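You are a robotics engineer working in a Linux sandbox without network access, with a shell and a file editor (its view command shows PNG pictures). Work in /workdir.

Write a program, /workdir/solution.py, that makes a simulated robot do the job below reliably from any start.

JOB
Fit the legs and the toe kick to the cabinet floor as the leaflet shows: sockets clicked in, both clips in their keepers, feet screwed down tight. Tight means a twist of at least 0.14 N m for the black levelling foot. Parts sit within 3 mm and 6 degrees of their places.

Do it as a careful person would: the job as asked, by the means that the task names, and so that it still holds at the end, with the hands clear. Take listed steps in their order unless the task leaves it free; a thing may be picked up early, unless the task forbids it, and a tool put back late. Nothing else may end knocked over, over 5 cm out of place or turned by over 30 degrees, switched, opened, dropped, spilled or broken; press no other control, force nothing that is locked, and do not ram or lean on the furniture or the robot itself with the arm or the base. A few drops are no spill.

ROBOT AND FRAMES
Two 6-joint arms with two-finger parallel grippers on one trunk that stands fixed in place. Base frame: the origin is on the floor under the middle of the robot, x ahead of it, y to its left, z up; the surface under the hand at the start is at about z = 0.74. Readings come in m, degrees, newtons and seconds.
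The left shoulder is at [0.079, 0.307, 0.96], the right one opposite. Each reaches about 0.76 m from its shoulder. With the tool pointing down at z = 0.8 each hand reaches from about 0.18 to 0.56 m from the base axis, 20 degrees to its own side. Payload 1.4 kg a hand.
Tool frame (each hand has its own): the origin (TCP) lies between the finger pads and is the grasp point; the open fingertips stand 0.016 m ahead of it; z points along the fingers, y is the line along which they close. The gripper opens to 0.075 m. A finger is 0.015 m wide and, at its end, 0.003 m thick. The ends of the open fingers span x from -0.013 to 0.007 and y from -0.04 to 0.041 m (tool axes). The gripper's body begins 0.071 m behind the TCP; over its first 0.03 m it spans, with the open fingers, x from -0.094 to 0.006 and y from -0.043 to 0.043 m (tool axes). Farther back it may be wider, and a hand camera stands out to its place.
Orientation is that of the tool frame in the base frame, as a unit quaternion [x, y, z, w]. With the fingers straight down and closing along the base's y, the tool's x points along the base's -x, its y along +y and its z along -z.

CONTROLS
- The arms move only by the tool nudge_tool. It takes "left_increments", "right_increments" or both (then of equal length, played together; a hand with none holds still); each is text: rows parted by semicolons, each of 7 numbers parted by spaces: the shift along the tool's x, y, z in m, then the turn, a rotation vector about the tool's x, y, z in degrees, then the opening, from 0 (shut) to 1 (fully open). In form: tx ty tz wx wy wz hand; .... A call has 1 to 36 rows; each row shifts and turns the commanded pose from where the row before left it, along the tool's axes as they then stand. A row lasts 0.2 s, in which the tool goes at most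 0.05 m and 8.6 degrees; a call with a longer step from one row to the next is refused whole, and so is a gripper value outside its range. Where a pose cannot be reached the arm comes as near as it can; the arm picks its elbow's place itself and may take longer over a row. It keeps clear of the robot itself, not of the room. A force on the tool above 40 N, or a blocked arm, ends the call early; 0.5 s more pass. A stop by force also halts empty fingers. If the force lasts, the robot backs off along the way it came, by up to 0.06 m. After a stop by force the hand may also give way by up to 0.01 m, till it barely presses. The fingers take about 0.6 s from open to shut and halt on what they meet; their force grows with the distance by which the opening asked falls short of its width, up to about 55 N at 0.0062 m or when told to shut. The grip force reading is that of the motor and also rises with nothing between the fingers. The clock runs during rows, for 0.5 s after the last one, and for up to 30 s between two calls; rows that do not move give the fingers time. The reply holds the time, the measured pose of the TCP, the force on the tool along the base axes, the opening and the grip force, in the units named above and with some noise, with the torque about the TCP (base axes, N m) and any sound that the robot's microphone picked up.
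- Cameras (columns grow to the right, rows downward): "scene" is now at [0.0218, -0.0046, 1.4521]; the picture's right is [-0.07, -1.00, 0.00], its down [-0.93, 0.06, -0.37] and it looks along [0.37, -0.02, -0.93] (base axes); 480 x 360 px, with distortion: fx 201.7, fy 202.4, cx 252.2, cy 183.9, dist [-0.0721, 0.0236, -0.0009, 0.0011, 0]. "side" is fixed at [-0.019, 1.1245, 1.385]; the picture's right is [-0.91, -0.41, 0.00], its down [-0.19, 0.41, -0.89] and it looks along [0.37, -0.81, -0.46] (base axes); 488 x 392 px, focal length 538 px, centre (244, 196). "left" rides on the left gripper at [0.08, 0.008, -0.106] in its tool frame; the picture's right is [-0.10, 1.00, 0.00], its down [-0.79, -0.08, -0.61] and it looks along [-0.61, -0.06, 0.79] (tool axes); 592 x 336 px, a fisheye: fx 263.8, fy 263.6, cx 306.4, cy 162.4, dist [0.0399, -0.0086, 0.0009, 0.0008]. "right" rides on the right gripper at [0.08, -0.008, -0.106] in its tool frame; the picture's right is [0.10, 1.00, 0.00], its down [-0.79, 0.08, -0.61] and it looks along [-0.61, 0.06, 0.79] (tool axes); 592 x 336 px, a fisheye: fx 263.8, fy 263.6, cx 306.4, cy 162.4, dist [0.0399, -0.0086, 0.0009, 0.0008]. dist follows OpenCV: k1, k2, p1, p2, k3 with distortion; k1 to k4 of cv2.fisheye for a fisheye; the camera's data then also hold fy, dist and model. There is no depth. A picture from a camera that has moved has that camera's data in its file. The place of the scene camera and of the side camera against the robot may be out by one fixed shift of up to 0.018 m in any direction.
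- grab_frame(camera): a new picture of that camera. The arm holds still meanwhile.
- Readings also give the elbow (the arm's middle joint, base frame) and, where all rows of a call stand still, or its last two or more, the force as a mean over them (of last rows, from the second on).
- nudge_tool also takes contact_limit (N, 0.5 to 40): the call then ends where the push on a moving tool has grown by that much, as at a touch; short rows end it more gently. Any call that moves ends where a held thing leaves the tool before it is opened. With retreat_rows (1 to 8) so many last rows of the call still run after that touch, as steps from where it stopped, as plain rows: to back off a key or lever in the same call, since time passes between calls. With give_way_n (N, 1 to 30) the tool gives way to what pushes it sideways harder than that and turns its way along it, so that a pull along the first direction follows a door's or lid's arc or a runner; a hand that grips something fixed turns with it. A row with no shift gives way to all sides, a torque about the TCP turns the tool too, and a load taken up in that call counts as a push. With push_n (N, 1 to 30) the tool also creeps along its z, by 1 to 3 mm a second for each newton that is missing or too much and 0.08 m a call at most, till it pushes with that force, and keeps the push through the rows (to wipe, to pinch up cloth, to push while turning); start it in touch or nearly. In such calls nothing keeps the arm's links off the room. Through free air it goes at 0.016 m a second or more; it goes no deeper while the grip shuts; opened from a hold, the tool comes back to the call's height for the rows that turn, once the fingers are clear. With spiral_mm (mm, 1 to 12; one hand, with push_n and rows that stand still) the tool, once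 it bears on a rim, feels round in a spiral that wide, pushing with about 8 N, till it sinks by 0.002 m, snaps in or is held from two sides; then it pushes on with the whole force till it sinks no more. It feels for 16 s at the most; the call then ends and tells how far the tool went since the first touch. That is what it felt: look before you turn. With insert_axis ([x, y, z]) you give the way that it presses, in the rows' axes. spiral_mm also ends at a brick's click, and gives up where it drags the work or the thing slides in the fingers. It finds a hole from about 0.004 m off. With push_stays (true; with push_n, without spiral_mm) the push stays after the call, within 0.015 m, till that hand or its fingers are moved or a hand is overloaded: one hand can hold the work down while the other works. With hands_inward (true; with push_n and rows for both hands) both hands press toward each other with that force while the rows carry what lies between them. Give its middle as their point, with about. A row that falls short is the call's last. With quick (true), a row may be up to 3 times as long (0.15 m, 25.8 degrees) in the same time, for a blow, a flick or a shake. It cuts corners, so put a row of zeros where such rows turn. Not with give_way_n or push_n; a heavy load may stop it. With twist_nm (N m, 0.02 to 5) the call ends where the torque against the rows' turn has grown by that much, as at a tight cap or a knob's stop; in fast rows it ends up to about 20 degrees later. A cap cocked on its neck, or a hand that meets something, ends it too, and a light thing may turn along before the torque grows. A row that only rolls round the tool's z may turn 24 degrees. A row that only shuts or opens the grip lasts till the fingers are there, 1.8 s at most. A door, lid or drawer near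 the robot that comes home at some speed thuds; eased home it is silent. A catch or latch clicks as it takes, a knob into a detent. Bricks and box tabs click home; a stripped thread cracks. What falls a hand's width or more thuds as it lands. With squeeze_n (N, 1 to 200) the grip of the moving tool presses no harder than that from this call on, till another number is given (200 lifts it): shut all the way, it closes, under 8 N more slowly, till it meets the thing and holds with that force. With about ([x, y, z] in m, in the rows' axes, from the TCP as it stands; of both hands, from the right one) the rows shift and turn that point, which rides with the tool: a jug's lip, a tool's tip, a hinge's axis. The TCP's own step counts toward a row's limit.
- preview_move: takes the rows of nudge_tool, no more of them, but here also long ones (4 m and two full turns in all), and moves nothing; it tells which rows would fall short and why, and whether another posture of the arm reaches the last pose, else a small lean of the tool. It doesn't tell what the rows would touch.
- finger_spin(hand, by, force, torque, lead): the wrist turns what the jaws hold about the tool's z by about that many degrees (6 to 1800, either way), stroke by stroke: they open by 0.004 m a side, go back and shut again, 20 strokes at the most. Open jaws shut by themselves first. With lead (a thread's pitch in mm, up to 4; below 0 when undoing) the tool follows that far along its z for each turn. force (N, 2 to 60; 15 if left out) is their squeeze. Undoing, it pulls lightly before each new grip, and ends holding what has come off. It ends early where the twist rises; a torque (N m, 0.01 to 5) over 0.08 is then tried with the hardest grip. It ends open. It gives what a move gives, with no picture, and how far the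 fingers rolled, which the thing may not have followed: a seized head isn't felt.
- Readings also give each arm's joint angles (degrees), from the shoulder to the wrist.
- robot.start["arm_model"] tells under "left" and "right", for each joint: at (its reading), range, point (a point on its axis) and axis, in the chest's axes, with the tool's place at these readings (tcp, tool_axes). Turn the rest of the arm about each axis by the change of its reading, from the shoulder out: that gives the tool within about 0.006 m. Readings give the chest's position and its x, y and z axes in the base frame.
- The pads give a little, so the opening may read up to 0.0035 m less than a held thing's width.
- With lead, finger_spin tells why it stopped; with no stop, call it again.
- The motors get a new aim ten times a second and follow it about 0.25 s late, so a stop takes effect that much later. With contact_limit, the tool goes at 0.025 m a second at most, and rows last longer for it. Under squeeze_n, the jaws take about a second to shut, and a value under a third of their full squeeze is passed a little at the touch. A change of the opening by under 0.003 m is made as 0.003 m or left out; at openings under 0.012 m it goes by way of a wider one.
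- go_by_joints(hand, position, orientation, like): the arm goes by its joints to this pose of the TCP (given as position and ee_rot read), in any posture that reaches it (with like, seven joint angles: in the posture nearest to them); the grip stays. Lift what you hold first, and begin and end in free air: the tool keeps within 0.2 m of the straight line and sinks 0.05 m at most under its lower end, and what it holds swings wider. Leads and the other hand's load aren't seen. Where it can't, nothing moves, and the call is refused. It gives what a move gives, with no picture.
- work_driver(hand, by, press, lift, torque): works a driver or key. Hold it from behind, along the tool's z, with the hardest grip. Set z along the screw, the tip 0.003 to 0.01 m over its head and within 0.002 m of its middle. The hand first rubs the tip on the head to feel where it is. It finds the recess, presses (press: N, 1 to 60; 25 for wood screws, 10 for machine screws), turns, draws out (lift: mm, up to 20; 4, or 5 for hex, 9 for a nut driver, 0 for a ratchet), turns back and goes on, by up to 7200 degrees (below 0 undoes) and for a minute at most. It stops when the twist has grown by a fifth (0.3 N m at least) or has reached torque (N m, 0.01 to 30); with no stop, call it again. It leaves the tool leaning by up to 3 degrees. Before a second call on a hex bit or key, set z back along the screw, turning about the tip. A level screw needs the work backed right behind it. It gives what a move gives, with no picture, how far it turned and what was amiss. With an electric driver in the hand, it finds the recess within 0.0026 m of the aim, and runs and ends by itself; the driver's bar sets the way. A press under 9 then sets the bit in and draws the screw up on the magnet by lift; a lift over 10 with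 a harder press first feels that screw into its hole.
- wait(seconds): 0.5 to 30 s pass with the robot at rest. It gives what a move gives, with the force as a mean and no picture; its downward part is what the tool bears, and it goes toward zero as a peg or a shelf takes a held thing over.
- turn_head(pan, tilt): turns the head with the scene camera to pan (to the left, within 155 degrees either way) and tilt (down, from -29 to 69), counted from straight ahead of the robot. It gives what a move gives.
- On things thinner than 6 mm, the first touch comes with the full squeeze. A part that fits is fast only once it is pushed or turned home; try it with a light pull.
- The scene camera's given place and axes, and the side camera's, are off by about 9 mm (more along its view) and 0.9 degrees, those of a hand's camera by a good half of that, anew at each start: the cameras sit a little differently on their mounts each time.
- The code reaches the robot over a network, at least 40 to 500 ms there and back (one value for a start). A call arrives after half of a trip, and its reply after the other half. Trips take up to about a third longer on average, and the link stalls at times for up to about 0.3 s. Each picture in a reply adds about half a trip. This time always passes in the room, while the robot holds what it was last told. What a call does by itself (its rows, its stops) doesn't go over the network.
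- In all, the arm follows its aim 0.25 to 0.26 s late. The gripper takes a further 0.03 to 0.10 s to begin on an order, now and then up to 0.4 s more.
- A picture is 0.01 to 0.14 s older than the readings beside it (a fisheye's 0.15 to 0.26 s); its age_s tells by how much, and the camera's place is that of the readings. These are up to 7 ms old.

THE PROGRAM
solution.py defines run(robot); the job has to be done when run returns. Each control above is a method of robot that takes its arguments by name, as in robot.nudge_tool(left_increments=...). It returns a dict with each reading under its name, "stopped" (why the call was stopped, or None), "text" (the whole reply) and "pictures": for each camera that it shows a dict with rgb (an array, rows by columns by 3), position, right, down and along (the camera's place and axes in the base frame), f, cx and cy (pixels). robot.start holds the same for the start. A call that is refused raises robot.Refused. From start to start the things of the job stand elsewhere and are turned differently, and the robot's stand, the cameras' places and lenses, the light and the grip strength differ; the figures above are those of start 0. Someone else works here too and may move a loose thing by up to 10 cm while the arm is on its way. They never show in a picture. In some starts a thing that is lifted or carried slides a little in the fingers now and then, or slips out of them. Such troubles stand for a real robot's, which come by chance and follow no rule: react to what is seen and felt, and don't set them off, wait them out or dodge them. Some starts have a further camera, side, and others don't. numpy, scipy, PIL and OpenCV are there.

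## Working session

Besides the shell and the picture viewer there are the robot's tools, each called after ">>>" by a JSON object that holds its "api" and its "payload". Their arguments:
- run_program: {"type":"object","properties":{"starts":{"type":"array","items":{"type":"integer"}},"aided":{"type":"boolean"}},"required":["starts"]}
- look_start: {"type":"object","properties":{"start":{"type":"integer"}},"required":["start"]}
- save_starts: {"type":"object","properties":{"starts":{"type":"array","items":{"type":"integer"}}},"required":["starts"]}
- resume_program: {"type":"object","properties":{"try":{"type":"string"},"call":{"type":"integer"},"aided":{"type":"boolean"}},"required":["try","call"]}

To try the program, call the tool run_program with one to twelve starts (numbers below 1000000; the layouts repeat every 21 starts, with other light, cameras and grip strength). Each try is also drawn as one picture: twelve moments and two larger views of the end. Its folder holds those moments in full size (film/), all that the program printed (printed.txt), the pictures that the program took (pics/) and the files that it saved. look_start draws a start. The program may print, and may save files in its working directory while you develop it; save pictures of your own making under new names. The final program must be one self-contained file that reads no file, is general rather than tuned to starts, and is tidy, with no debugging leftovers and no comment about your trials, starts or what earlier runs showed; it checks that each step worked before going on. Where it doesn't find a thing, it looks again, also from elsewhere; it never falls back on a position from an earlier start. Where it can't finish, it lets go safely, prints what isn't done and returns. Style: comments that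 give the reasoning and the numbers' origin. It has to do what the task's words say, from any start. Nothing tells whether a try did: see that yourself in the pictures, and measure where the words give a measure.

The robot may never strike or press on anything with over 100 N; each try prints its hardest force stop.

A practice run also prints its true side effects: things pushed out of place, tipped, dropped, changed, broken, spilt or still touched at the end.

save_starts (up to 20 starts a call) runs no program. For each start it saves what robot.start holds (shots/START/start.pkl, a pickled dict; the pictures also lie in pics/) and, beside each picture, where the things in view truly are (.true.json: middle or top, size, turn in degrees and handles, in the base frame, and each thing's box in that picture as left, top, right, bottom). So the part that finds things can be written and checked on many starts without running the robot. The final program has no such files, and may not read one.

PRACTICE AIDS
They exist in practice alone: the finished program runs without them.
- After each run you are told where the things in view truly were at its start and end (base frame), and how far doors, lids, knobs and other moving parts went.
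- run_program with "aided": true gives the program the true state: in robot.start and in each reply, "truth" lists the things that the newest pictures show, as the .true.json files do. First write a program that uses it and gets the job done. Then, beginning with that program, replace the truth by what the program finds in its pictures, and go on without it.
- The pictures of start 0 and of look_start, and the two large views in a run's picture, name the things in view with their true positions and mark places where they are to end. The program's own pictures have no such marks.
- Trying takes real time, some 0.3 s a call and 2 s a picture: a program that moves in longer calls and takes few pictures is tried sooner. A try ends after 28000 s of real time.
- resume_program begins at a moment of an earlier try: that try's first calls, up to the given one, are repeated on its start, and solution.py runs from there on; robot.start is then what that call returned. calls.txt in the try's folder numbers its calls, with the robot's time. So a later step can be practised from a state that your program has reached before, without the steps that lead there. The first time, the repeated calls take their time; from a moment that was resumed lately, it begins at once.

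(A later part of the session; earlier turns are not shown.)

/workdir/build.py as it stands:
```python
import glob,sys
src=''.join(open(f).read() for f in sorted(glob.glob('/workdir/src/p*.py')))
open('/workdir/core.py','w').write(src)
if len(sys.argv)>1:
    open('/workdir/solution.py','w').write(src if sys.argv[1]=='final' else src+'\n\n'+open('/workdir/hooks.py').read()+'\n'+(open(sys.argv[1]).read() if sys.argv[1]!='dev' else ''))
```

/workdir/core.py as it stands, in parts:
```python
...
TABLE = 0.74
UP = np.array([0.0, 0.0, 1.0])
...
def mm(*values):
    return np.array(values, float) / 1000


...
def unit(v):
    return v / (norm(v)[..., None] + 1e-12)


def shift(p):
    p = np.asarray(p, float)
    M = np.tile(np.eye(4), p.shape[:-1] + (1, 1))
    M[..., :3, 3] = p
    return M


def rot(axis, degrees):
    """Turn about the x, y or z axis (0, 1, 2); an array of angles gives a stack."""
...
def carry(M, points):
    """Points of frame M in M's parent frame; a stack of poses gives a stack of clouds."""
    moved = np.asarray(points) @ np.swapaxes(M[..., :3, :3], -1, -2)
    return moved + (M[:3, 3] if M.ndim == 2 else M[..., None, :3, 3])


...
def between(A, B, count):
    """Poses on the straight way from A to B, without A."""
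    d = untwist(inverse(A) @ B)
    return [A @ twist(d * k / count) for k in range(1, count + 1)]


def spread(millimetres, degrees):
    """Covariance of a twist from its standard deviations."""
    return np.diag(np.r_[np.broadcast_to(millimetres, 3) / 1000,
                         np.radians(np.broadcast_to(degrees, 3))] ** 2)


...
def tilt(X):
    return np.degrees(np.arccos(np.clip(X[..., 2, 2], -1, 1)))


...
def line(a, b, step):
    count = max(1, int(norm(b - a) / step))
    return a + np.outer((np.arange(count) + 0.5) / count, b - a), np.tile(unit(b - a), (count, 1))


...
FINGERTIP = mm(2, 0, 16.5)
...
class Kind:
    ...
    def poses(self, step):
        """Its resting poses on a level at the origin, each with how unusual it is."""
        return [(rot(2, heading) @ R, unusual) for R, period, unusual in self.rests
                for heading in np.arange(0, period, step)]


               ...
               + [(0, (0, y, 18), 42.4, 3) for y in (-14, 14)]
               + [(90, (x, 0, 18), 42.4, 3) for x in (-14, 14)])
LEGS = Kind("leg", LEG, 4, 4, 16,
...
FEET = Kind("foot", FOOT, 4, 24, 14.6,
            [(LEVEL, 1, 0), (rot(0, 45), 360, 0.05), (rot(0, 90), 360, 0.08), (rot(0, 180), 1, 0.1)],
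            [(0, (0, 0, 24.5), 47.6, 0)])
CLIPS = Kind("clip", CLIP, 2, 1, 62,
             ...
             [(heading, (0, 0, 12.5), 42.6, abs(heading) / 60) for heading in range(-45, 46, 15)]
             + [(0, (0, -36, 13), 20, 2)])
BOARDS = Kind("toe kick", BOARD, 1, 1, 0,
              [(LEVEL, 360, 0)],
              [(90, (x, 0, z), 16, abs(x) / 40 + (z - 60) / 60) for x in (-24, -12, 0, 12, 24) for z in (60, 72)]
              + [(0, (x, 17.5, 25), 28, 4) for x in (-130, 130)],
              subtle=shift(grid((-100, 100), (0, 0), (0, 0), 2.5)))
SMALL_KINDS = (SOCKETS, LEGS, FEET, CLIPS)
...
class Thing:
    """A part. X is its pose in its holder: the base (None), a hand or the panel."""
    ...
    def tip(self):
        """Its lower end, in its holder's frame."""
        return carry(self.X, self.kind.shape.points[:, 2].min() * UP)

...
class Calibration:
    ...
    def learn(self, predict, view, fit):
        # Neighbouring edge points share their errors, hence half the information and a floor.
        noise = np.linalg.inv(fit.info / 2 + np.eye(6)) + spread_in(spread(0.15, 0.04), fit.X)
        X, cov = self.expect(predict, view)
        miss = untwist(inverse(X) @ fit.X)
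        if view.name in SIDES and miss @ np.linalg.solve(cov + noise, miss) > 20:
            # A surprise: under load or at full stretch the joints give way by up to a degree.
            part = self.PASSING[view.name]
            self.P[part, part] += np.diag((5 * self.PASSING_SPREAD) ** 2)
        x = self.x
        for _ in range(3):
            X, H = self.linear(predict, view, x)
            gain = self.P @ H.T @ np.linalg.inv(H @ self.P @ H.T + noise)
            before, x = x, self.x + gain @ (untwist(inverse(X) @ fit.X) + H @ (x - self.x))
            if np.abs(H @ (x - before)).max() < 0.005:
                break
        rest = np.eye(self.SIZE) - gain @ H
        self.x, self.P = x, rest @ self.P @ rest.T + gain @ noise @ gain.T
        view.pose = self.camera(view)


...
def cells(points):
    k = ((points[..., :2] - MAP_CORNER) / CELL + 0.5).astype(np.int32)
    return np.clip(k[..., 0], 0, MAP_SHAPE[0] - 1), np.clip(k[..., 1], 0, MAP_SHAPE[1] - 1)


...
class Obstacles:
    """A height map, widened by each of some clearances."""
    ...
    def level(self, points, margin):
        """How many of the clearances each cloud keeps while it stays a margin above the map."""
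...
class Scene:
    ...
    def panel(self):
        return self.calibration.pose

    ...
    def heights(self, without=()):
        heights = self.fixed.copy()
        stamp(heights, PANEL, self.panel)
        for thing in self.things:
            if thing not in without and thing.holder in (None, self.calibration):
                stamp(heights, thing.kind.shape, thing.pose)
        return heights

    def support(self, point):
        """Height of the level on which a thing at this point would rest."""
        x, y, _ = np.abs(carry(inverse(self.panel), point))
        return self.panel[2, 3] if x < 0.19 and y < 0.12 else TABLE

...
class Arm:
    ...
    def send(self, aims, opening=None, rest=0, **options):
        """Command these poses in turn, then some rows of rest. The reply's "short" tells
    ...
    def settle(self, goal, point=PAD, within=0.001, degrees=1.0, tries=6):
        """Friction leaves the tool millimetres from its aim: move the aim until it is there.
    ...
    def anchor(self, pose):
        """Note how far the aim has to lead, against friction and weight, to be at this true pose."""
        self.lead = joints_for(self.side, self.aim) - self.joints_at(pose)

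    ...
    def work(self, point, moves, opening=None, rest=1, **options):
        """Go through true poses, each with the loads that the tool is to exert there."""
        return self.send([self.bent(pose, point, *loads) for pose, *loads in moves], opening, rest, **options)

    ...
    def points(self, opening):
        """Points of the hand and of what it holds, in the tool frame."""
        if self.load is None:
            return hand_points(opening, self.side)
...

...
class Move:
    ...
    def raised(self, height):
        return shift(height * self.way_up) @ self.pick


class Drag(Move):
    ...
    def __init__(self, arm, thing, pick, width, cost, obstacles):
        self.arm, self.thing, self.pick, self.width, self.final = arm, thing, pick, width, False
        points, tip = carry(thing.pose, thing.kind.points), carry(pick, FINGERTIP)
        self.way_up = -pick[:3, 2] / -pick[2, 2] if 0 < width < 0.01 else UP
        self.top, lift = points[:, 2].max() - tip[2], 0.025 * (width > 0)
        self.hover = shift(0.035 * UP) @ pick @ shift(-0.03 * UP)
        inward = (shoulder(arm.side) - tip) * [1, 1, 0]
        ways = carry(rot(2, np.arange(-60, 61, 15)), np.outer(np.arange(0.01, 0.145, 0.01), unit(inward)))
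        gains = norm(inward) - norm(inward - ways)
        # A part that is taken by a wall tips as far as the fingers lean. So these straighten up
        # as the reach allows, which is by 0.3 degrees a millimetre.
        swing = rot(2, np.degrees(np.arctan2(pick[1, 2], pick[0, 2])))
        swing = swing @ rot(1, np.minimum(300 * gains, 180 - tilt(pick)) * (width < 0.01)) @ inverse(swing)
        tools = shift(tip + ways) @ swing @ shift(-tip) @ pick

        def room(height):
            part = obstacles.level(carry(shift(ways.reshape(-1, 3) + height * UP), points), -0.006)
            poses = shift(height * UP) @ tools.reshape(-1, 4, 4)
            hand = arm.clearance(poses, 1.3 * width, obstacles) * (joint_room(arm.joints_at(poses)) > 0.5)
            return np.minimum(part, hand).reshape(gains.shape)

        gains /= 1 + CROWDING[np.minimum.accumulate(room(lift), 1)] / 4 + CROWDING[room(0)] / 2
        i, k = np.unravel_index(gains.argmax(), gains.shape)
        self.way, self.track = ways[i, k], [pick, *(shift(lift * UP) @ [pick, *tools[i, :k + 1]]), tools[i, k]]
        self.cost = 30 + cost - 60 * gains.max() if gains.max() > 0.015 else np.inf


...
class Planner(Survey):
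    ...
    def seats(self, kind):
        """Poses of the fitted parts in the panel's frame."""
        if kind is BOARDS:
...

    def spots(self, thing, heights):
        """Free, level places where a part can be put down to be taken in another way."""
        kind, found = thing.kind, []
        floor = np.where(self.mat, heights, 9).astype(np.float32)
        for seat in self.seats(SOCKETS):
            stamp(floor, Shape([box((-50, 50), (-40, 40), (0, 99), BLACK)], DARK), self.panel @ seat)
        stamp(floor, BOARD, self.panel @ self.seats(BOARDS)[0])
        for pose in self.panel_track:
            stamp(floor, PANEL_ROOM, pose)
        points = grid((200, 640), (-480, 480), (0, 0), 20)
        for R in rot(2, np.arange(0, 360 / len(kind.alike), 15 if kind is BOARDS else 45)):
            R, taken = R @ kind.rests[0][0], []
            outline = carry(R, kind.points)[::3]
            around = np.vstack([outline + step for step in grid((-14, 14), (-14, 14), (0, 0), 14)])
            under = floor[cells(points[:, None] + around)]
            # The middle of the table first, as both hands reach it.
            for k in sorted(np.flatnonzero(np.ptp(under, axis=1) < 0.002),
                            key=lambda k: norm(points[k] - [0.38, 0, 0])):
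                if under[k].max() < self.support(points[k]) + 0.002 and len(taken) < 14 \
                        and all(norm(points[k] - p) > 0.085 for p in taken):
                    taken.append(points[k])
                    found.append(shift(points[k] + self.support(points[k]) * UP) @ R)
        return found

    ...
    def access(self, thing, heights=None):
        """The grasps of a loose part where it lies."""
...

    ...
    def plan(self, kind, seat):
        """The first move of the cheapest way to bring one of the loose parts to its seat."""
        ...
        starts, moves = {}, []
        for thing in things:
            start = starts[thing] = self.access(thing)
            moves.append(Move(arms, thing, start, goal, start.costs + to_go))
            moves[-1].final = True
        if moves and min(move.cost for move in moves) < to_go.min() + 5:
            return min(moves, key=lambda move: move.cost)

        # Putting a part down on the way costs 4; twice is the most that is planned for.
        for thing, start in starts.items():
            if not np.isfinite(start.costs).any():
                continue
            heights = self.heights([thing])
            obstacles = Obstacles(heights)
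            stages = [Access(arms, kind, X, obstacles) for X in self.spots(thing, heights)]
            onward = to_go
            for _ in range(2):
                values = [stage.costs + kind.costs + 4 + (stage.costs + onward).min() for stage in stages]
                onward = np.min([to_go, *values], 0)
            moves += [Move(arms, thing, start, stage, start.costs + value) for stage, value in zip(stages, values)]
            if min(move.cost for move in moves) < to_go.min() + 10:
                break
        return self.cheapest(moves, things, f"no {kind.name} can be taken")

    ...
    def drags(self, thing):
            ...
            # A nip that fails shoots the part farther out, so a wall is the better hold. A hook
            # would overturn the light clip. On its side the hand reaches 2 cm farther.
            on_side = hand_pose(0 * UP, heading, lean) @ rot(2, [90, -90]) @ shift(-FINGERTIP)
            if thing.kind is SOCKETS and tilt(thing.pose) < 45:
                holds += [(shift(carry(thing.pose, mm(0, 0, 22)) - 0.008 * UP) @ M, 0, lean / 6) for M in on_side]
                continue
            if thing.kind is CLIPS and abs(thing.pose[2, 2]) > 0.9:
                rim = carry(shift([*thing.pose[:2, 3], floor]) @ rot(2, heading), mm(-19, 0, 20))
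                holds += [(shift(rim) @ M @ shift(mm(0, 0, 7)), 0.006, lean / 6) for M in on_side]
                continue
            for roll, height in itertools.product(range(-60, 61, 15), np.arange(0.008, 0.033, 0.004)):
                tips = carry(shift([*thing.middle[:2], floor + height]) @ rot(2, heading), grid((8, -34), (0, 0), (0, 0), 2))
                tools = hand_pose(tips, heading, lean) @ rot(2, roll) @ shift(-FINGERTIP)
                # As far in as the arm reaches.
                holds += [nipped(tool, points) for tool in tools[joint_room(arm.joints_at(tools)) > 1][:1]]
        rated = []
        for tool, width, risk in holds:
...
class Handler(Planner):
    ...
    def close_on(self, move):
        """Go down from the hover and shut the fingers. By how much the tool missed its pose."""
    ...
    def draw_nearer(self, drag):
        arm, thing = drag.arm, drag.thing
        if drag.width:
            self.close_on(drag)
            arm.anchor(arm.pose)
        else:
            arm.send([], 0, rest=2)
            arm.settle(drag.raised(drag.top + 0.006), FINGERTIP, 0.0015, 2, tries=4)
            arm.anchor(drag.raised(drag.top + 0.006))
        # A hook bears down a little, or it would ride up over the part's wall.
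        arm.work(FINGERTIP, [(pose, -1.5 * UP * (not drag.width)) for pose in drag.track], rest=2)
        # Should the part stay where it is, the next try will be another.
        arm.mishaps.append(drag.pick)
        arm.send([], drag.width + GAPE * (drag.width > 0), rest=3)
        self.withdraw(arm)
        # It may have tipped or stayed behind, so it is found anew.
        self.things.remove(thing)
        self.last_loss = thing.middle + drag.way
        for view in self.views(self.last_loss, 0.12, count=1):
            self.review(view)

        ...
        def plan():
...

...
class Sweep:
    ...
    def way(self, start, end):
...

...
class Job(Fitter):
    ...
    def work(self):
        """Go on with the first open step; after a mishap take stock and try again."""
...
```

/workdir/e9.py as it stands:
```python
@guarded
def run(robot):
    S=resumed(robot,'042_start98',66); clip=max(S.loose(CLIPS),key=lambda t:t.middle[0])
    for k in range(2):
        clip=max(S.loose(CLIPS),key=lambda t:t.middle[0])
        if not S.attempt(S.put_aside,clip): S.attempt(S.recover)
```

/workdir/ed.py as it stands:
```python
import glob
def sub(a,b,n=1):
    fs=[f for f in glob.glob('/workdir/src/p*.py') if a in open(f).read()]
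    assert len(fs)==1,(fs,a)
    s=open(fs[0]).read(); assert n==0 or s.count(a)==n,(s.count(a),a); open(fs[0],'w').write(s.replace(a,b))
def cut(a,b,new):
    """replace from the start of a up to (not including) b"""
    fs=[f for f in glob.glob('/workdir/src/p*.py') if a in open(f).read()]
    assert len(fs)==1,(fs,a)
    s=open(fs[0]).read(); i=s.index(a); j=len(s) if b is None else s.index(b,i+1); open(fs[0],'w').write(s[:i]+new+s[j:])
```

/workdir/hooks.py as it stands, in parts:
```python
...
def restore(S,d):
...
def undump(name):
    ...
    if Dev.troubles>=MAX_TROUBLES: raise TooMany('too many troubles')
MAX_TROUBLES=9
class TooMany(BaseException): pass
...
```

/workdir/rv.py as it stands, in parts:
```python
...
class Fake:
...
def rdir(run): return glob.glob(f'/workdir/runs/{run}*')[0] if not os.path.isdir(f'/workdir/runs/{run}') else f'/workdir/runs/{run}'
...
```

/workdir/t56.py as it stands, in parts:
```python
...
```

```bash
cd /workdir; sed 's/  */ /g' runs/044_start98/log.txt | cut -c1-260 | grep -v learn
```

```text
 1 plan DRAG clip [805 376 748] left c35.7 w6 lean50 [ 8.3 82.6 38.2 9.2 4.1 94.2] [-81.6 113.7 0. ] 0.8s
 3 picture 1 left call 69
 3 see True q0.78 s0.78 n141 c0.99 [0.5 0.6 1.1] [ 0.5 -0.4 0.1] clip [ 0 4 -1] y-0 t1/0 d0.19
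 4 plan DRAG clip [804 377 749] left c35.7 w6 lean50 [ 8.3 82.2 38.8 9. 4.1 94.2] [-81.7 113.7 0. ] 0.9s
 4 CHECKPOINT 69
 4 == draw_nearer call 69
 5 settle 1 [-0.8 -1.4 -0.9] [ 0.9 0.2 -0.7]
 8 settle 4 [-7.3 -0.1 -8.7] [ 0.1 1.9 -0. ]
 9 call 77 nudge_tool {} stopped in row 19 (left hand): the force on the tool passed its limit at 40 N (the readings are from after the stop); the commanded pose is now the measured one
 9 >> work 77 F [3.4 1.5 1.8] T [-0.01, -0.02, -0.01] w0.0
 13 picture 2 left call 82
 14 add clip [ 3 0 -1] y1 t91/90 d0.25
 14 == done draw_nearer [525.7 103.7 757.6] [-0. -0. 85.2] panel err [ 0.7 1.7 -0.4] 0.2
 17 plan DRAG clip [747 447 757] left c28.0 w23 lean56 [ 15.7 82.4 30.2 14.6 -22.8 -30.7] [-117.1 76.8 0. ] 2.3s
 20 picture 3 left call 85
 21 add clip [ 1 1 -1] y-0 t90/90 d0.17
 23 plan DRAG clip [745 448 757] left c27.9 w22 lean56 [ 15.9 81.5 32.1 13.5 -22.7 -30.7] [-117.3 76.5 0. ] 2.4s
 23 CHECKPOINT 85
 23 == draw_nearer call 85
 25 settle 2 [-0.2 -0.8 0.8] [ 0.1 0.2 -0. ]
 25 settle 1 [ 0.1 -0.7 -1.4] [ 0.1 -0. 0.1]
 28 >> work 91 F [-1.7 -1.8 1.4] T [-0.02, 0.09, 0.04] w18.5
 32 picture 4 left call 96
 33 add leg [ 2 0 -1] y0 t1/0 d0.22
 34 add leg [ 1 -1 -2] y-1 t0/0 d0.27
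 34 add clip [1 0 0] y3 t91/90 d0.23
 35 == done draw_nearer [525.7 103.6 757.5] [-0. -0. 85.2] panel err [ 0.7 1.6 -0.5] 0.2
```

```bash
cd /workdir; cat > ed14.py <<'E'
from ed import *
sub('''        self.way_up = -pick[:3, 2] / -pick[2, 2] if 0 < width < 0.01 else UP
        self.top, lift = points[:, 2].max() - tip[2], 0.025 * (width > 0)
        self.hover = shift(0.035 * UP) @ pick @ shift(-0.03 * UP)
''','''        self.way_up, self.top, lift = UP, points[:, 2].max() - tip[2], 0.025 * (width > 0)
        self.hover = shift(0.035 * UP) @ pick @ shift(-0.03 * UP)
        # A hook enters from above; a wall comes between the fingers as they go level toward it.
        self.entry = shift(-0.012 * unit(pick[:3, 2] * [1, 1, 0])) @ pick if width else self.raised(self.top + 0.006)
''')
sub('''        if drag.width:
            self.close_on(drag)
            arm.anchor(arm.pose)
        else:
            arm.send([], 0, rest=2)
            arm.settle(drag.raised(drag.top + 0.006), FINGERTIP, 0.0015, 2, tries=4)
            arm.anchor(drag.raised(drag.top + 0.006))
''','''        if drag.width > 0.01:
            self.close_on(drag)
            arm.anchor(arm.pose)
        else:
            arm.send([], 4 * drag.width, rest=2)
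            for height in (0.012, 0) if drag.width else (0,):
                arm.settle(shift(height * UP) @ drag.entry, FINGERTIP, 0.0015, 2, tries=4)
            arm.anchor(drag.entry)
            arm.work(FINGERTIP, [(drag.pick, 0 * UP)], rest=2)
            arm.send([], 0, rest=2, squeeze_n=200)
''')
sub('''             + [(0, (0, -36, 13), 20, 2)])''','''             + [(0, (0, -36, 13), 20, 2), (90, (0, -10.8, 10), 64, 3)])''')
sub('''        """Free, level places where a part can be put down to be taken in another way."""
        kind, found = thing.kind, []
''','''        """Free, level places where a part can be put down to be taken in another way: upright or,
        as the hand cannot turn it over in one go, on its side if it is upside down."""
        kind, found = thing.kind, []
        rests = [R for R, _ in kind.poses(15 if kind is BOARDS else 45)
                 if tilt(R) < 1 or abs(tilt(R) - 90) < 5 and tilt(thing.pose) > 100]
''')
sub('''        for R in rot(2, np.arange(0, 360 / len(kind.alike), 15 if kind is BOARDS else 45)):
            R, taken = R @ kind.rests[0][0], []
            outline = carry(R, kind.points)[::3]
''','''        for R in rests:
            outline, taken = carry(R, kind.points)[::3], []
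''')
E
python3 ed14.py; python3 build.py; cat > t57.py <<'E'
from rv import *
import rv,time; rv.log=lambda *a:None
S=Job(Fake()); restore(S,undump(rdir('042_start98')+'/survey.gz'))
base=list(S.things)
for kind in SMALL_KINDS:
  for R,period,_ in kind.rests[1:]:
    out=[]
    for p,h in (((0.36,-0.04),0),((0.624,0.517),70),((0.48,-0.17),200),((0.3,0.45),130)):
        t=Thing(kind,shift([*p,TABLE])@rot(2,h)@R,spread(1,1),0.2)
        S.things=[u for u in base if u.kind is not kind]+[t]
        t0=time.time()
        try:
            m=Planner.plan(S,kind,S.panel@S.seats(kind)[-1]); 
            out.append('%s c%.0f l%.0f>%s %.0fs'%('DRAG' if isinstance(m,Drag) else 'final' if m.final else 'stage t%.0f'%tilt(m.target),m.cost,180-tilt(m.pick),'' if isinstance(m,Drag) else '%.0f'%(180-tilt(m.place)),time.time()-t0))
        except Trouble as e: out.append('NONE %.0fs'%(time.time()-t0))
    print(kind.name,'t%.0f'%tilt(R),' | '.join(out))
E
python3 t57.py; python3 build.py e9.py
```

```text
socket t31 stage t0 c16 l32>8 0s | NONE 1s | final c4 l46>15 0s | final c2 l16>15 0s
socket t92 NONE 0s | DRAG c30 l32> 2s | stage t0 c15 l40>52 0s | stage t0 c17 l32>60 0s
socket t180 NONE 0s | NONE 2s | NONE 0s | NONE 0s
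leg t180 NONE 2s | stage t90 c22 l45>45 2s | NONE 0s | stage t90 c22 l45>45 2s
leg t90 stage t0 c13 l52>37 0s | DRAG c28 l32> 2s | NONE 0s | NONE 0s
leg t90 stage t0 c13 l52>37 0s | DRAG c28 l35> 2s | NONE 0s | NONE 0s
leg t90 stage t0 c13 l45>45 0s | DRAG c27 l32> 2s | NONE 0s | NONE 0s
foot t45 NONE 0s | DRAG c25 l47> 3s | stage t0 c9 l15>30 0s | final c3 l24>23 0s
foot t90 NONE 0s | DRAG c24 l38> 4s | stage t0 c12 l37>52 0s | stage t0 c13 l33>60 0s
foot t180 NONE 0s | DRAG c24 l47> 3s | NONE 0s | NONE 0s
clip t180 NONE 2s | NONE 0s | NONE 0s | NONE 2s
clip t90 NONE 0s | DRAG c30 l32> 3s | NONE 0s | NONE 0s
clip t90 NONE 0s | DRAG c25 l32> 2s | NONE 0s | NONE 0s
```

>>> {"api": "resume_program", "payload": {"try": "042_start98", "call": 66, "aided": true}}

```text
start 98: the program ran to its end; ended at 249 s after 32 calls; force stops 0; side effects: none; picture: runs/045_start98/film.png
truly, at the start (base frame, m): cabinet floor panel middle [0.525, 0.102, 0.749], turned 85.0 degrees; grey cabinet leg middle [0.599, 0.424, 0.779], turned -3.0 degrees; grey cabinet leg middle [0.626, 0.346, 0.779], turned -67.0 degrees; grey cabinet leg middle [0.312, -0.148, 0.779], turned 110.0 degrees; grey cabinet leg middle [0.49, -0.349, 0.779], turned 51.0 degrees; blue toe kick clip middle [0.804, 0.373, 0.75], turned 98.0 degrees; blue toe kick clip middle [0.697, -0.261, 0.75], turned 129.0 degrees; brown toe kick board middle [0.319, 0.113, 0.782], turned -84.0 degrees; black leg socket middle [0.406, -0.33, 0.756], turned -36.0 degrees; black levelling foot middle [0.387, 0.352, 0.755], turned 163.0 degrees; black leg socket middle [0.781, -0.167, 0.756], turned -1.0 degrees; black levelling foot middle [0.557, 0.572, 0.755], turned 68.0 degrees; black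 leg socket middle [0.556, -0.393, 0.756], turned 94.0 degrees; black levelling foot middle [0.532, 0.367, 0.755], turned -141.0 degrees; black leg socket middle [0.595, -0.258, 0.758], turned 94.0 degrees; black levelling foot middle [0.406, 0.578, 0.755], turned 65.0 degrees
truly, at the end (base frame, m): cabinet floor panel middle [0.525, 0.102, 0.749], turned 85.0 degrees; grey cabinet leg middle [0.599, 0.424, 0.779], turned -3.0 degrees; grey cabinet leg middle [0.626, 0.346, 0.779], turned -67.0 degrees; grey cabinet leg middle [0.312, -0.148, 0.779], turned 110.0 degrees; grey cabinet leg middle [0.49, -0.349, 0.779], turned 51.0 degrees; blue toe kick clip middle [0.822, 0.377, 0.75], turned 93.0 degrees; blue toe kick clip middle [0.697, -0.261, 0.75], turned 129.0 degrees; brown toe kick board middle [0.319, 0.113, 0.782], turned -84.0 degrees; black leg socket middle [0.406, -0.33, 0.756], turned -36.0 degrees; black levelling foot middle [0.387, 0.352, 0.755], turned 163.0 degrees; black leg socket middle [0.722, -0.177, 0.756], turned 8.0 degrees; black levelling foot middle [0.557, 0.572, 0.755], turned 68.0 degrees; black leg socket middle [0.556, -0.393, 0.756], turned 94.0 degrees; black levelling foot middle [0.532, 0.367, 0.755], turned -141.0 degrees; black leg socket middle [0.595, -0.258, 0.758], turned 94.0 degrees; black levelling foot middle [0.406, 0.578, 0.755], turned 65.0 degrees
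```

```bash
cd /workdir; sed 's/  */ /g' runs/045_start98/log.txt | cut -c1-260 | grep -v learn
```

```text
 1 plan DRAG clip [805 376 748] left c35.7 w6 lean50 [ 8.3 82.6 38.2 9.2 4.1 94.2] [-81.6 113.7 0. ] 1.0s
 4 picture 1 left call 69
 4 see True q0.79 s0.78 n144 c1.00 [0.4 0.6 0.8] [ 0.4 -0.1 0. ] clip [ 0 4 -1] y-0 t0/0 d0.19
 5 plan DRAG clip [804 377 749] left c35.7 w6 lean50 [ 8.3 82.2 38.9 9. 4.1 94.2] [-81.7 113.7 0. ] 1.0s
 5 CHECKPOINT 69
 5 == draw_nearer call 69
 7 settle 2 [0.6 0.1 1. ] [ 0.2 -0.2 0.1]
 8 settle 1 [ 0.9 -0.2 0.8] [-0.1 -0.3 0. ]
 9 >> work 74 F [-7.3 -0.4 2.6] T [-0.04, -0.04, 0.0] w24.4
 11 >> work 76 F [-5.8 -3.5 1.4] T [0.02, 0.03, 0.01] w0.0
 17 picture 2 left call 81
 17 add clip [ 4 -1 -1] y-1 t1/0 d0.31
 17 == done draw_nearer [525.7 103.7 757.6] [-0. -0. 85.2] panel err [ 0.7 1.7 -0.4] 0.2
 18 plan DRAG clip [817 374 749] left c37.1 w6 lean62 [ 12.5 90.1 32.4 -3.8 -13.3 83.5] [-108.4 88.6 0. ] 0.9s
 22 picture 3 left call 84
 23 add clip [ 1 -1 -1] y-1 t0/0 d0.18
 24 plan DRAG clip [814 374 749] left c37.8 w6 lean53 [ 8. 84.7 36. 6.3 4.3 94. ] [-84.9 70. 0. ] 1.1s
 24 CHECKPOINT 84
 24 == draw_nearer call 84
 28 settle 3 [0.9 0.9 0.9] [ 0.1 -0.3 -0. ]
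 29 settle 2 [-0.1 -0.4 -1.2] [ 0. 0.3 -0. ]
 30 >> work 91 F [-7.4 -1. 1.9] T [-0.03, -0.05, 0.0] w24.1
 32 >> work 93 F [ 1.5 -0.5 0.8] T [0.04, 0.01, 0.02] w0.0
 37 picture 4 left call 98
 37 add clip [ 3 -1 -1] y-1 t1/0 d0.30
 38 == done draw_nearer [525.7 103.7 757.5] [-0. -0. 85.2] panel err [ 0.7 1.7 -0.5] 0.2
```

```bash
cd /workdir; cat > ed15.py <<'E'
from ed import *
sub('''        # A hook enters from above; a wall comes between the fingers as they go level toward it.
        self.entry = shift(-0.012 * unit(pick[:3, 2] * [1, 1, 0])) @ pick if width else self.raised(self.top + 0.006)
''','''        # A hook enters from above; a wall comes between the fingers as they go along their line.
        self.entry = pick @ shift(-0.018 * UP) if width else self.raised(self.top + 0.006)
''')
sub('''            arm.send([], 4 * drag.width, rest=2)
            for height in (0.012, 0) if drag.width else (0,):
                arm.settle(shift(height * UP) @ drag.entry, FINGERTIP, 0.0015, 2, tries=4)
            arm.anchor(drag.entry)
            arm.work(FINGERTIP, [(drag.pick, 0 * UP)], rest=2)
''','''            arm.send([], 4.5 * drag.width, rest=2)
            arm.settle(drag.entry, FINGERTIP, 0.0015, 2, tries=4)
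            arm.anchor(drag.entry)
            arm.work(FINGERTIP, [(pose, 0 * UP) for pose in between(drag.entry, drag.pick, 3)], rest=2)
''')
sub('''shift(mm(0, 0, 7)), 0.006''','''shift(mm(0, 0, 14)), 0.004''')
sub('''        as the hand cannot turn it over in one go, on its side if it is upside down."""''','''        as the hand may not be able to right it in one go, overturned no farther than it is."""''')
sub('''                 if tilt(R) < 1 or abs(tilt(R) - 90) < 5 and tilt(thing.pose) > 100]''','''                 if not 1 < tilt(R) < 85 and tilt(R) < tilt(thing.pose) + 15]''')
sub('''twice is the most that is planned for.''','''three times is the most that is planned for.''')
sub('''            for _ in range(2):
                values =''','''            for _ in range(3):
                values =''')
E
python3 ed15.py; python3 build.py; cat > t57.py <<'E'
from rv import *
import rv,time; rv.log=lambda *a:None
rng=np.random.default_rng(1)
runs=sorted(glob.glob('/workdir/runs/039_*'))
kinds=[k for k in SMALL_KINDS if len(sys.argv)<2 or k.name in sys.argv[1:]]
for kind in kinds:
  for R,period,_ in kind.rests[1:]:
    out=[]
    for run in runs:
        S=Job(Fake()); restore(S,undump(run+'/survey.gz')); S.things=[u for u in S.things if u.kind is not kind]; O=Obstacles(S.heights())
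        while 1:
            p=np.array([rng.uniform(.25,.65),rng.uniform(-.4,.4),0]); p[2]=S.support(p); X=shift(p)@rot(2,rng.uniform(0,360))@R
            if S.mat[cells(p)] and O.level(carry(X,kind.points)[None],-0.003)[0]>=3: break
        t=Thing(kind,X,spread(1,1),0.2); S.things.append(t)
        t0=time.time()
        try:
            m=Planner.plan(S,kind,S.panel@S.seats(kind)[-1]); 
            out.append('%s c%.0f %.0fs'%('DRAG' if isinstance(m,Drag) else 'final' if m.final else 't%.0f'%tilt(m.target),m.cost,time.time()-t0))
        except Trouble as e: out.append('NONE%s %.0fs'%('' if np.isfinite(S.access(t).costs).any() else '-nograsp',time.time()-t0))
    print(kind.name,'t%.0f'%tilt(R),' | '.join(out),flush=True)
E
python3 t56.py | grep -A2 clip; python3 t57.py; python3 build.py e9.py
```

```text
042_start56 clip 0.1s
   c36.0 w4 lean53->30 [ 8.2 87.4 32.3  7.3  3.1 93.6] [-81.8  37.5   0. ] hover room 12.7 [3. 5. 5. 6. 6. 6. 6. 5. 5. 4. 3. 4.] [np.int64(0), np.int64(0), np.int64(0)]
   c36.7 w4 lean56->31 [10.3 88.9 31.7  3.5 -5.2 87.7] [-91.   41.6   0. ] hover room 13.0 [3. 5. 6. 6. 7. 7. 7. 6. 6. 5. 5. 4. 4.] [np.int64(0), np.int64(0), np.int64(0)]
--
042_start77 clip 0.2s
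   c36.3 w4 lean50->32 [ 8.2 87.1 29.6 13.2  3.9 94.2] [-63.5  29.4   0. ] hover room 11.6 [2. 3. 4. 4. 4. 4. 3. 3. 1. 2.] [np.int64(0), np.int64(0), np.int64(0)]
   c36.3 w4 lean53->35 [10.3 87.8 30.5  8.6 -3.9 87.9] [-69.2  57.5   0. ] hover room 12.3 [3. 4. 4. 5. 5. 5. 4. 4. 3. 3. 2. 2.] [np.int64(0), np.int64(0), np.int64(0)]
--
042_start98 clip 0.1s
   c36.1 w4 lean53->31 [ 8.  85.8 35.2  5.8  3.8 93.7] [-84.6  70.3   0. ] hover room 13.2 [5. 6. 6. 6. 7. 7. 7. 6. 6. 6. 5. 4. 3. 4.] [np.int64(0), np.int64(0), np.int64(0)]
   c36.6 w4 lean56->38 [10.1 87.2 34.8  1.8 -4.5 87.8] [-81.  114.2   0. ] hover room 13.6 [4. 6. 6. 6. 6. 6. 6. 6. 6. 6. 5. 5. 4. 4. 3. 2. 2.] [np.int64(0), np.int64(0), np.int64(0)]
socket t31 t0 c11 0s | final c3 0s | t0 c11 0s | final c2 0s | final c2 0s | final c2 0s | t0 c10 0s | t0 c9 0s
socket t92 t0 c16 1s | t92 c18 1s | t92 c16 1s | t92 c16 1s | t92 c15 1s | t0 c10 1s | t0 c11 1s | t92 c22 1s
socket t180 NONE-nograsp 0s | NONE-nograsp 0s | NONE-nograsp 0s | NONE-nograsp 0s | NONE-nograsp 0s | NONE-nograsp 0s | NONE-nograsp 0s | NONE-nograsp 0s
leg t180 t90 c21 2s | t90 c20 2s | t90 c21 2s | t90 c20 2s | t90 c20 2s | t90 c19 3s | t90 c20 2s | t90 c22 3s
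leg t90 t0 c12 2s | t90 c16 2s | t0 c15 2s | t0 c11 2s | t0 c11 2s | t90 c16 2s | t0 c11 2s | t0 c13 2s
leg t90 t90 c16 2s | t0 c11 2s | t0 c13 2s | t0 c11 2s | t0 c11 2s | t90 c15 2s | t0 c10 2s | t0 c13 2s
leg t90 t0 c11 2s | t90 c16 2s | t90 c18 2s | t0 c11 2s | t0 c11 2s | t0 c10 2s | t0 c10 2s | t0 c14 2s
foot t45 t0 c9 0s | NONE-nograsp 0s | final c5 0s | t0 c13 0s | t0 c9 0s | NONE 0s | t0 c10 0s | DRAG c22 3s
foot t90 t90 c17 1s | NONE-nograsp 0s | t90 c17 1s | NONE-nograsp 0s | t0 c13 1s | t90 c20 1s | t0 c10 1s | t0 c15 1s
foot t180 NONE-nograsp 0s | NONE-nograsp 0s | NONE-nograsp 0s | NONE-nograsp 0s | NONE-nograsp 0s | NONE-nograsp 0s | NONE-nograsp 0s | NONE-nograsp 0s
clip t180 NONE-nograsp 0s | NONE 3s | DRAG c27 0s | NONE 2s | NONE 3s | NONE 3s | NONE 3s | NONE-nograsp 0s
clip t90 NONE-nograsp 0s | NONE-nograsp 0s | t0 c23 2s | NONE 2s | NONE-nograsp 0s | NONE-nograsp 0s | NONE-nograsp 0s | NONE-nograsp 0s
clip t90 NONE-nograsp 0s | NONE-nograsp 0s | NONE-nograsp 0s | NONE-nograsp 0s | NONE 2s | NONE-nograsp 0s | NONE-nograsp 0s | t0 c19 2s
```

>>> {"api": "resume_program", "payload": {"try": "042_start98", "call": 66, "aided": true}}

```text
start 98: the program ran to its end; ended at 241 s after 27 calls; force stops 0; side effects: none; picture: runs/046_start98/film.png
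truly, at the start (base frame, m): cabinet floor panel middle [0.525, 0.102, 0.749], turned 85.0 degrees; grey cabinet leg middle [0.599, 0.424, 0.779], turned -3.0 degrees; grey cabinet leg middle [0.626, 0.346, 0.779], turned -67.0 degrees; grey cabinet leg middle [0.312, -0.148, 0.779], turned 110.0 degrees; grey cabinet leg middle [0.49, -0.349, 0.779], turned 51.0 degrees; blue toe kick clip middle [0.804, 0.373, 0.75], turned 98.0 degrees; blue toe kick clip middle [0.697, -0.261, 0.75], turned 129.0 degrees; brown toe kick board middle [0.319, 0.113, 0.782], turned -84.0 degrees; black leg socket middle [0.406, -0.33, 0.756], turned -36.0 degrees; black levelling foot middle [0.387, 0.352, 0.755], turned 163.0 degrees; black leg socket middle [0.781, -0.167, 0.756], turned -1.0 degrees; black levelling foot middle [0.557, 0.572, 0.755], turned 68.0 degrees; black leg socket middle [0.556, -0.393, 0.756], turned 94.0 degrees; black levelling foot middle [0.532, 0.367, 0.755], turned -141.0 degrees; black leg socket middle [0.595, -0.258, 0.758], turned 94.0 degrees; black levelling foot middle [0.406, 0.578, 0.755], turned 65.0 degrees
truly, at the end (base frame, m): cabinet floor panel middle [0.525, 0.102, 0.749], turned 85.0 degrees; grey cabinet leg middle [0.599, 0.424, 0.779], turned -3.0 degrees; grey cabinet leg middle [0.626, 0.346, 0.779], turned -67.0 degrees; grey cabinet leg middle [0.312, -0.148, 0.779], turned 110.0 degrees; grey cabinet leg middle [0.49, -0.349, 0.779], turned 51.0 degrees; blue toe kick clip middle [0.636, 0.556, 0.75], turned 118.0 degrees; blue toe kick clip middle [0.697, -0.261, 0.75], turned 129.0 degrees; brown toe kick board middle [0.319, 0.113, 0.782], turned -84.0 degrees; black leg socket middle [0.406, -0.33, 0.756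], turned -36.0 degrees; black levelling foot middle [0.387, 0.352, 0.755], turned 163.0 degrees; black leg socket middle [0.722, -0.177, 0.756], turned 8.0 degrees; black levelling foot middle [0.557, 0.572, 0.755], turned 68.0 degrees; black leg socket middle [0.556, -0.393, 0.756], turned 94.0 degrees; black levelling foot middle [0.532, 0.367, 0.755], turned -141.0 degrees; black leg socket middle [0.595, -0.258, 0.758], turned 94.0 degrees; black levelling foot middle [0.406, 0.578, 0.755], turned 65.0 degrees
```

```bash
cd /workdir; sed 's/  */ /g' runs/046_start98/log.txt | cut -c1-260 | grep -v learn
```

```text
 1 plan DRAG clip [805 376 748] left c35.6 w4 lean50 [ 8.4 86.4 31.3 12.3 4. 94.2] [-72.9 32.9 0. ] 0.9s
 3 picture 1 left call 69
 3 see True q0.75 s0.75 n144 c0.99 [-0. 0.9 1. ] [ 0.5 -0.2 0. ] clip [ 0 3 -1] y-0 t1/0 d0.19
 5 plan DRAG clip [804 376 749] left c36.2 w4 lean50 [ 6.2 84.5 34.8 11.6 11.7 100.8] [-81.6 113.8 0. ] 1.0s
 5 CHECKPOINT 69
 5 == draw_nearer call 69
 6 settle 1 [-0.4 -0.6 -0.3] [ 1. -0. -0.2]
 7 >> work 72 F [-7.3 -1.8 1.3] T [-0.02, -0.06, -0.03] w18.5
 11 >> work 74 F [-0.5 -0.1 3. ] T [-0.03, 0.05, 0.0] w4.1
 16 picture 2 left call 79
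 16 add clip [ 3 -1 0] y-0 t0/0 d0.23
 17 == done draw_nearer [525.7 103.7 757.6] [-0. -0. 85.2] panel err [ 0.7 1.7 -0.4] 0.2
 18 plan DRAG clip [732 497 750] left c33.1 w4 lean41 [ 17.3 72. 54.1 13.8 9.6 102.1] [-126.2 31.2 0. ] 0.9s
 23 picture 3 left call 82
 23 see True q0.81 s0.78 n164 c1.00 [ 4.8 2.8 -0.8] [ 1. -0.5 0.3] clip [-1 3 -1] y-0 t1/0 d0.19
 24 plan DRAG clip [728 501 749] left c33.8 w4 lean38 [ 17.9 73.4 49.5 19.9 8.9 102.5] [-87.9 47.8 0. ] 1.1s
 24 CHECKPOINT 82
 24 == draw_nearer call 82
 26 settle 2 [-0. 0.1 1. ] [ 0.2 -0.3 0. ]
 27 >> work 86 F [-6.5 -2.6 1.8] T [0.02, -0.03, 0.01] w18.5
 29 >> work 88 F [-0.9 1.4 6.5] T [0.02, 0.05, 0.05] w4.8
 34 picture 4 left call 93
 35 add clip [2 1 0] y0 t0/0 d0.22
 35 == done draw_nearer [525.7 103.7 757.6] [-0. -0. 85.2] panel err [ 0.7 1.7 -0.4] 0.2
```

```bash
cd /workdir; cat > ed16.py <<'E'
from ed import *
sub('''             + [(0, (0, -36, 13), 20, 2), (90, (0, -10.8, 10), 64, 3)])''','''             + [(0, (0, -36, 13), 20, 2)] + [(90, (x, -10.8, z), 64, 3) for x in (-7, 7) for z in (7, 13)])''')
sub('''            [(0, (0, 0, 24.5), 47.6, 0)])''','''            [(0, (0, 0, 24.5), 47.6, 0), (0, (0, 0, 20), 47.6, 3)])''')
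sub('''               + [(90, (x, 0, 18), 42.4, 3) for x in (-14, 14)])''','''               + [(90, (x, 0, 18), 42.4, 3) for x in (-14, 14)] + [(0, (0, 0, 2), 69.6, 4)])''')
E
python3 ed16.py; python3 build.py; python3 t57.py socket foot clip; grep -n "FEET.grasps\|FEET.widths" src/*
```

```text
socket t31 t0 c11 0s | final c3 0s | t0 c11 0s | final c2 0s | final c2 0s | final c2 0s | t0 c10 0s | t0 c9 0s
socket t92 t0 c16 1s | t92 c18 1s | t92 c16 1s | t92 c16 1s | t92 c15 1s | t0 c10 1s | t0 c11 1s | t92 c22 1s
socket t180 t92 c24 1s | t92 c24 1s | t180 c34 1s | t92 c24 1s | t92 c24 2s | t92 c23 2s | t92 c24 2s | t92 c27 1s
foot t45 final c3 0s | final c3 0s | final c7 0s | final c4 0s | t0 c7 0s | final c3 0s | final c4 0s | t0 c10 0s
foot t90 t90 c17 1s | t0 c11 1s | t0 c12 1s | t90 c23 1s | t90 c15 1s | t0 c10 1s | t0 c10 1s | t0 c14 1s
foot t180 t90 c24 1s | t90 c24 1s | t90 c24 1s | t90 c23 1s | t90 c23 1s | t90 c22 1s | t90 c22 1s | t90 c26 1s
clip t180 t90 c28 3s | t180 c35 3s | t180 c36 3s | t90 c27 3s | t90 c27 3s | t90 c26 3s | t90 c27 3s | t90 c38 3s
clip t90 t90 c24 2s | t90 c23 2s | t0 c15 2s | t0 c14 2s | NONE-nograsp 0s | t0 c20 2s | t0 c13 2s | t90 c26 2s
clip t90 t90 c25 2s | t90 c23 2s | t0 c16 2s | t0 c21 2s | t0 c14 2s | t0 c15 2s | t0 c15 2s | DRAG c23 2s
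src/p9_job.py:430:                     for grasp in FEET.grasps[tilt(FEET.grasps) > 125]), key=lambda sweep: sweep.cost)
src/p9_job.py:487:            if abs(arm.width - FEET.widths[0]) > 0.005:
```

```bash
cd /workdir; python3 - <<'E'
from ed import *
sub('''FEET.grasps[tilt(FEET.grasps) > 125])''','''FEET.grasps[(tilt(FEET.grasps) > 125) & (FEET.costs == 0)])''')
E
sed -i 's/^MAX_TROUBLES=9/MAX_TROUBLES=7/' hooks.py; python3 build.py dev; python3 lint.py 130; ls runs | grep 039; cp -r src src_047; df -h /workdir | tail -1; du -sh runs
```

```text
unbound []
unused []
no such attr []
long [] lines 2669
039_start21
039_start26
039_start35
039_start36
039_start37
039_start39
039_start40
039_start41
/dev/vda        252G  4.2G   77G   6% /
2.3G	runs
```

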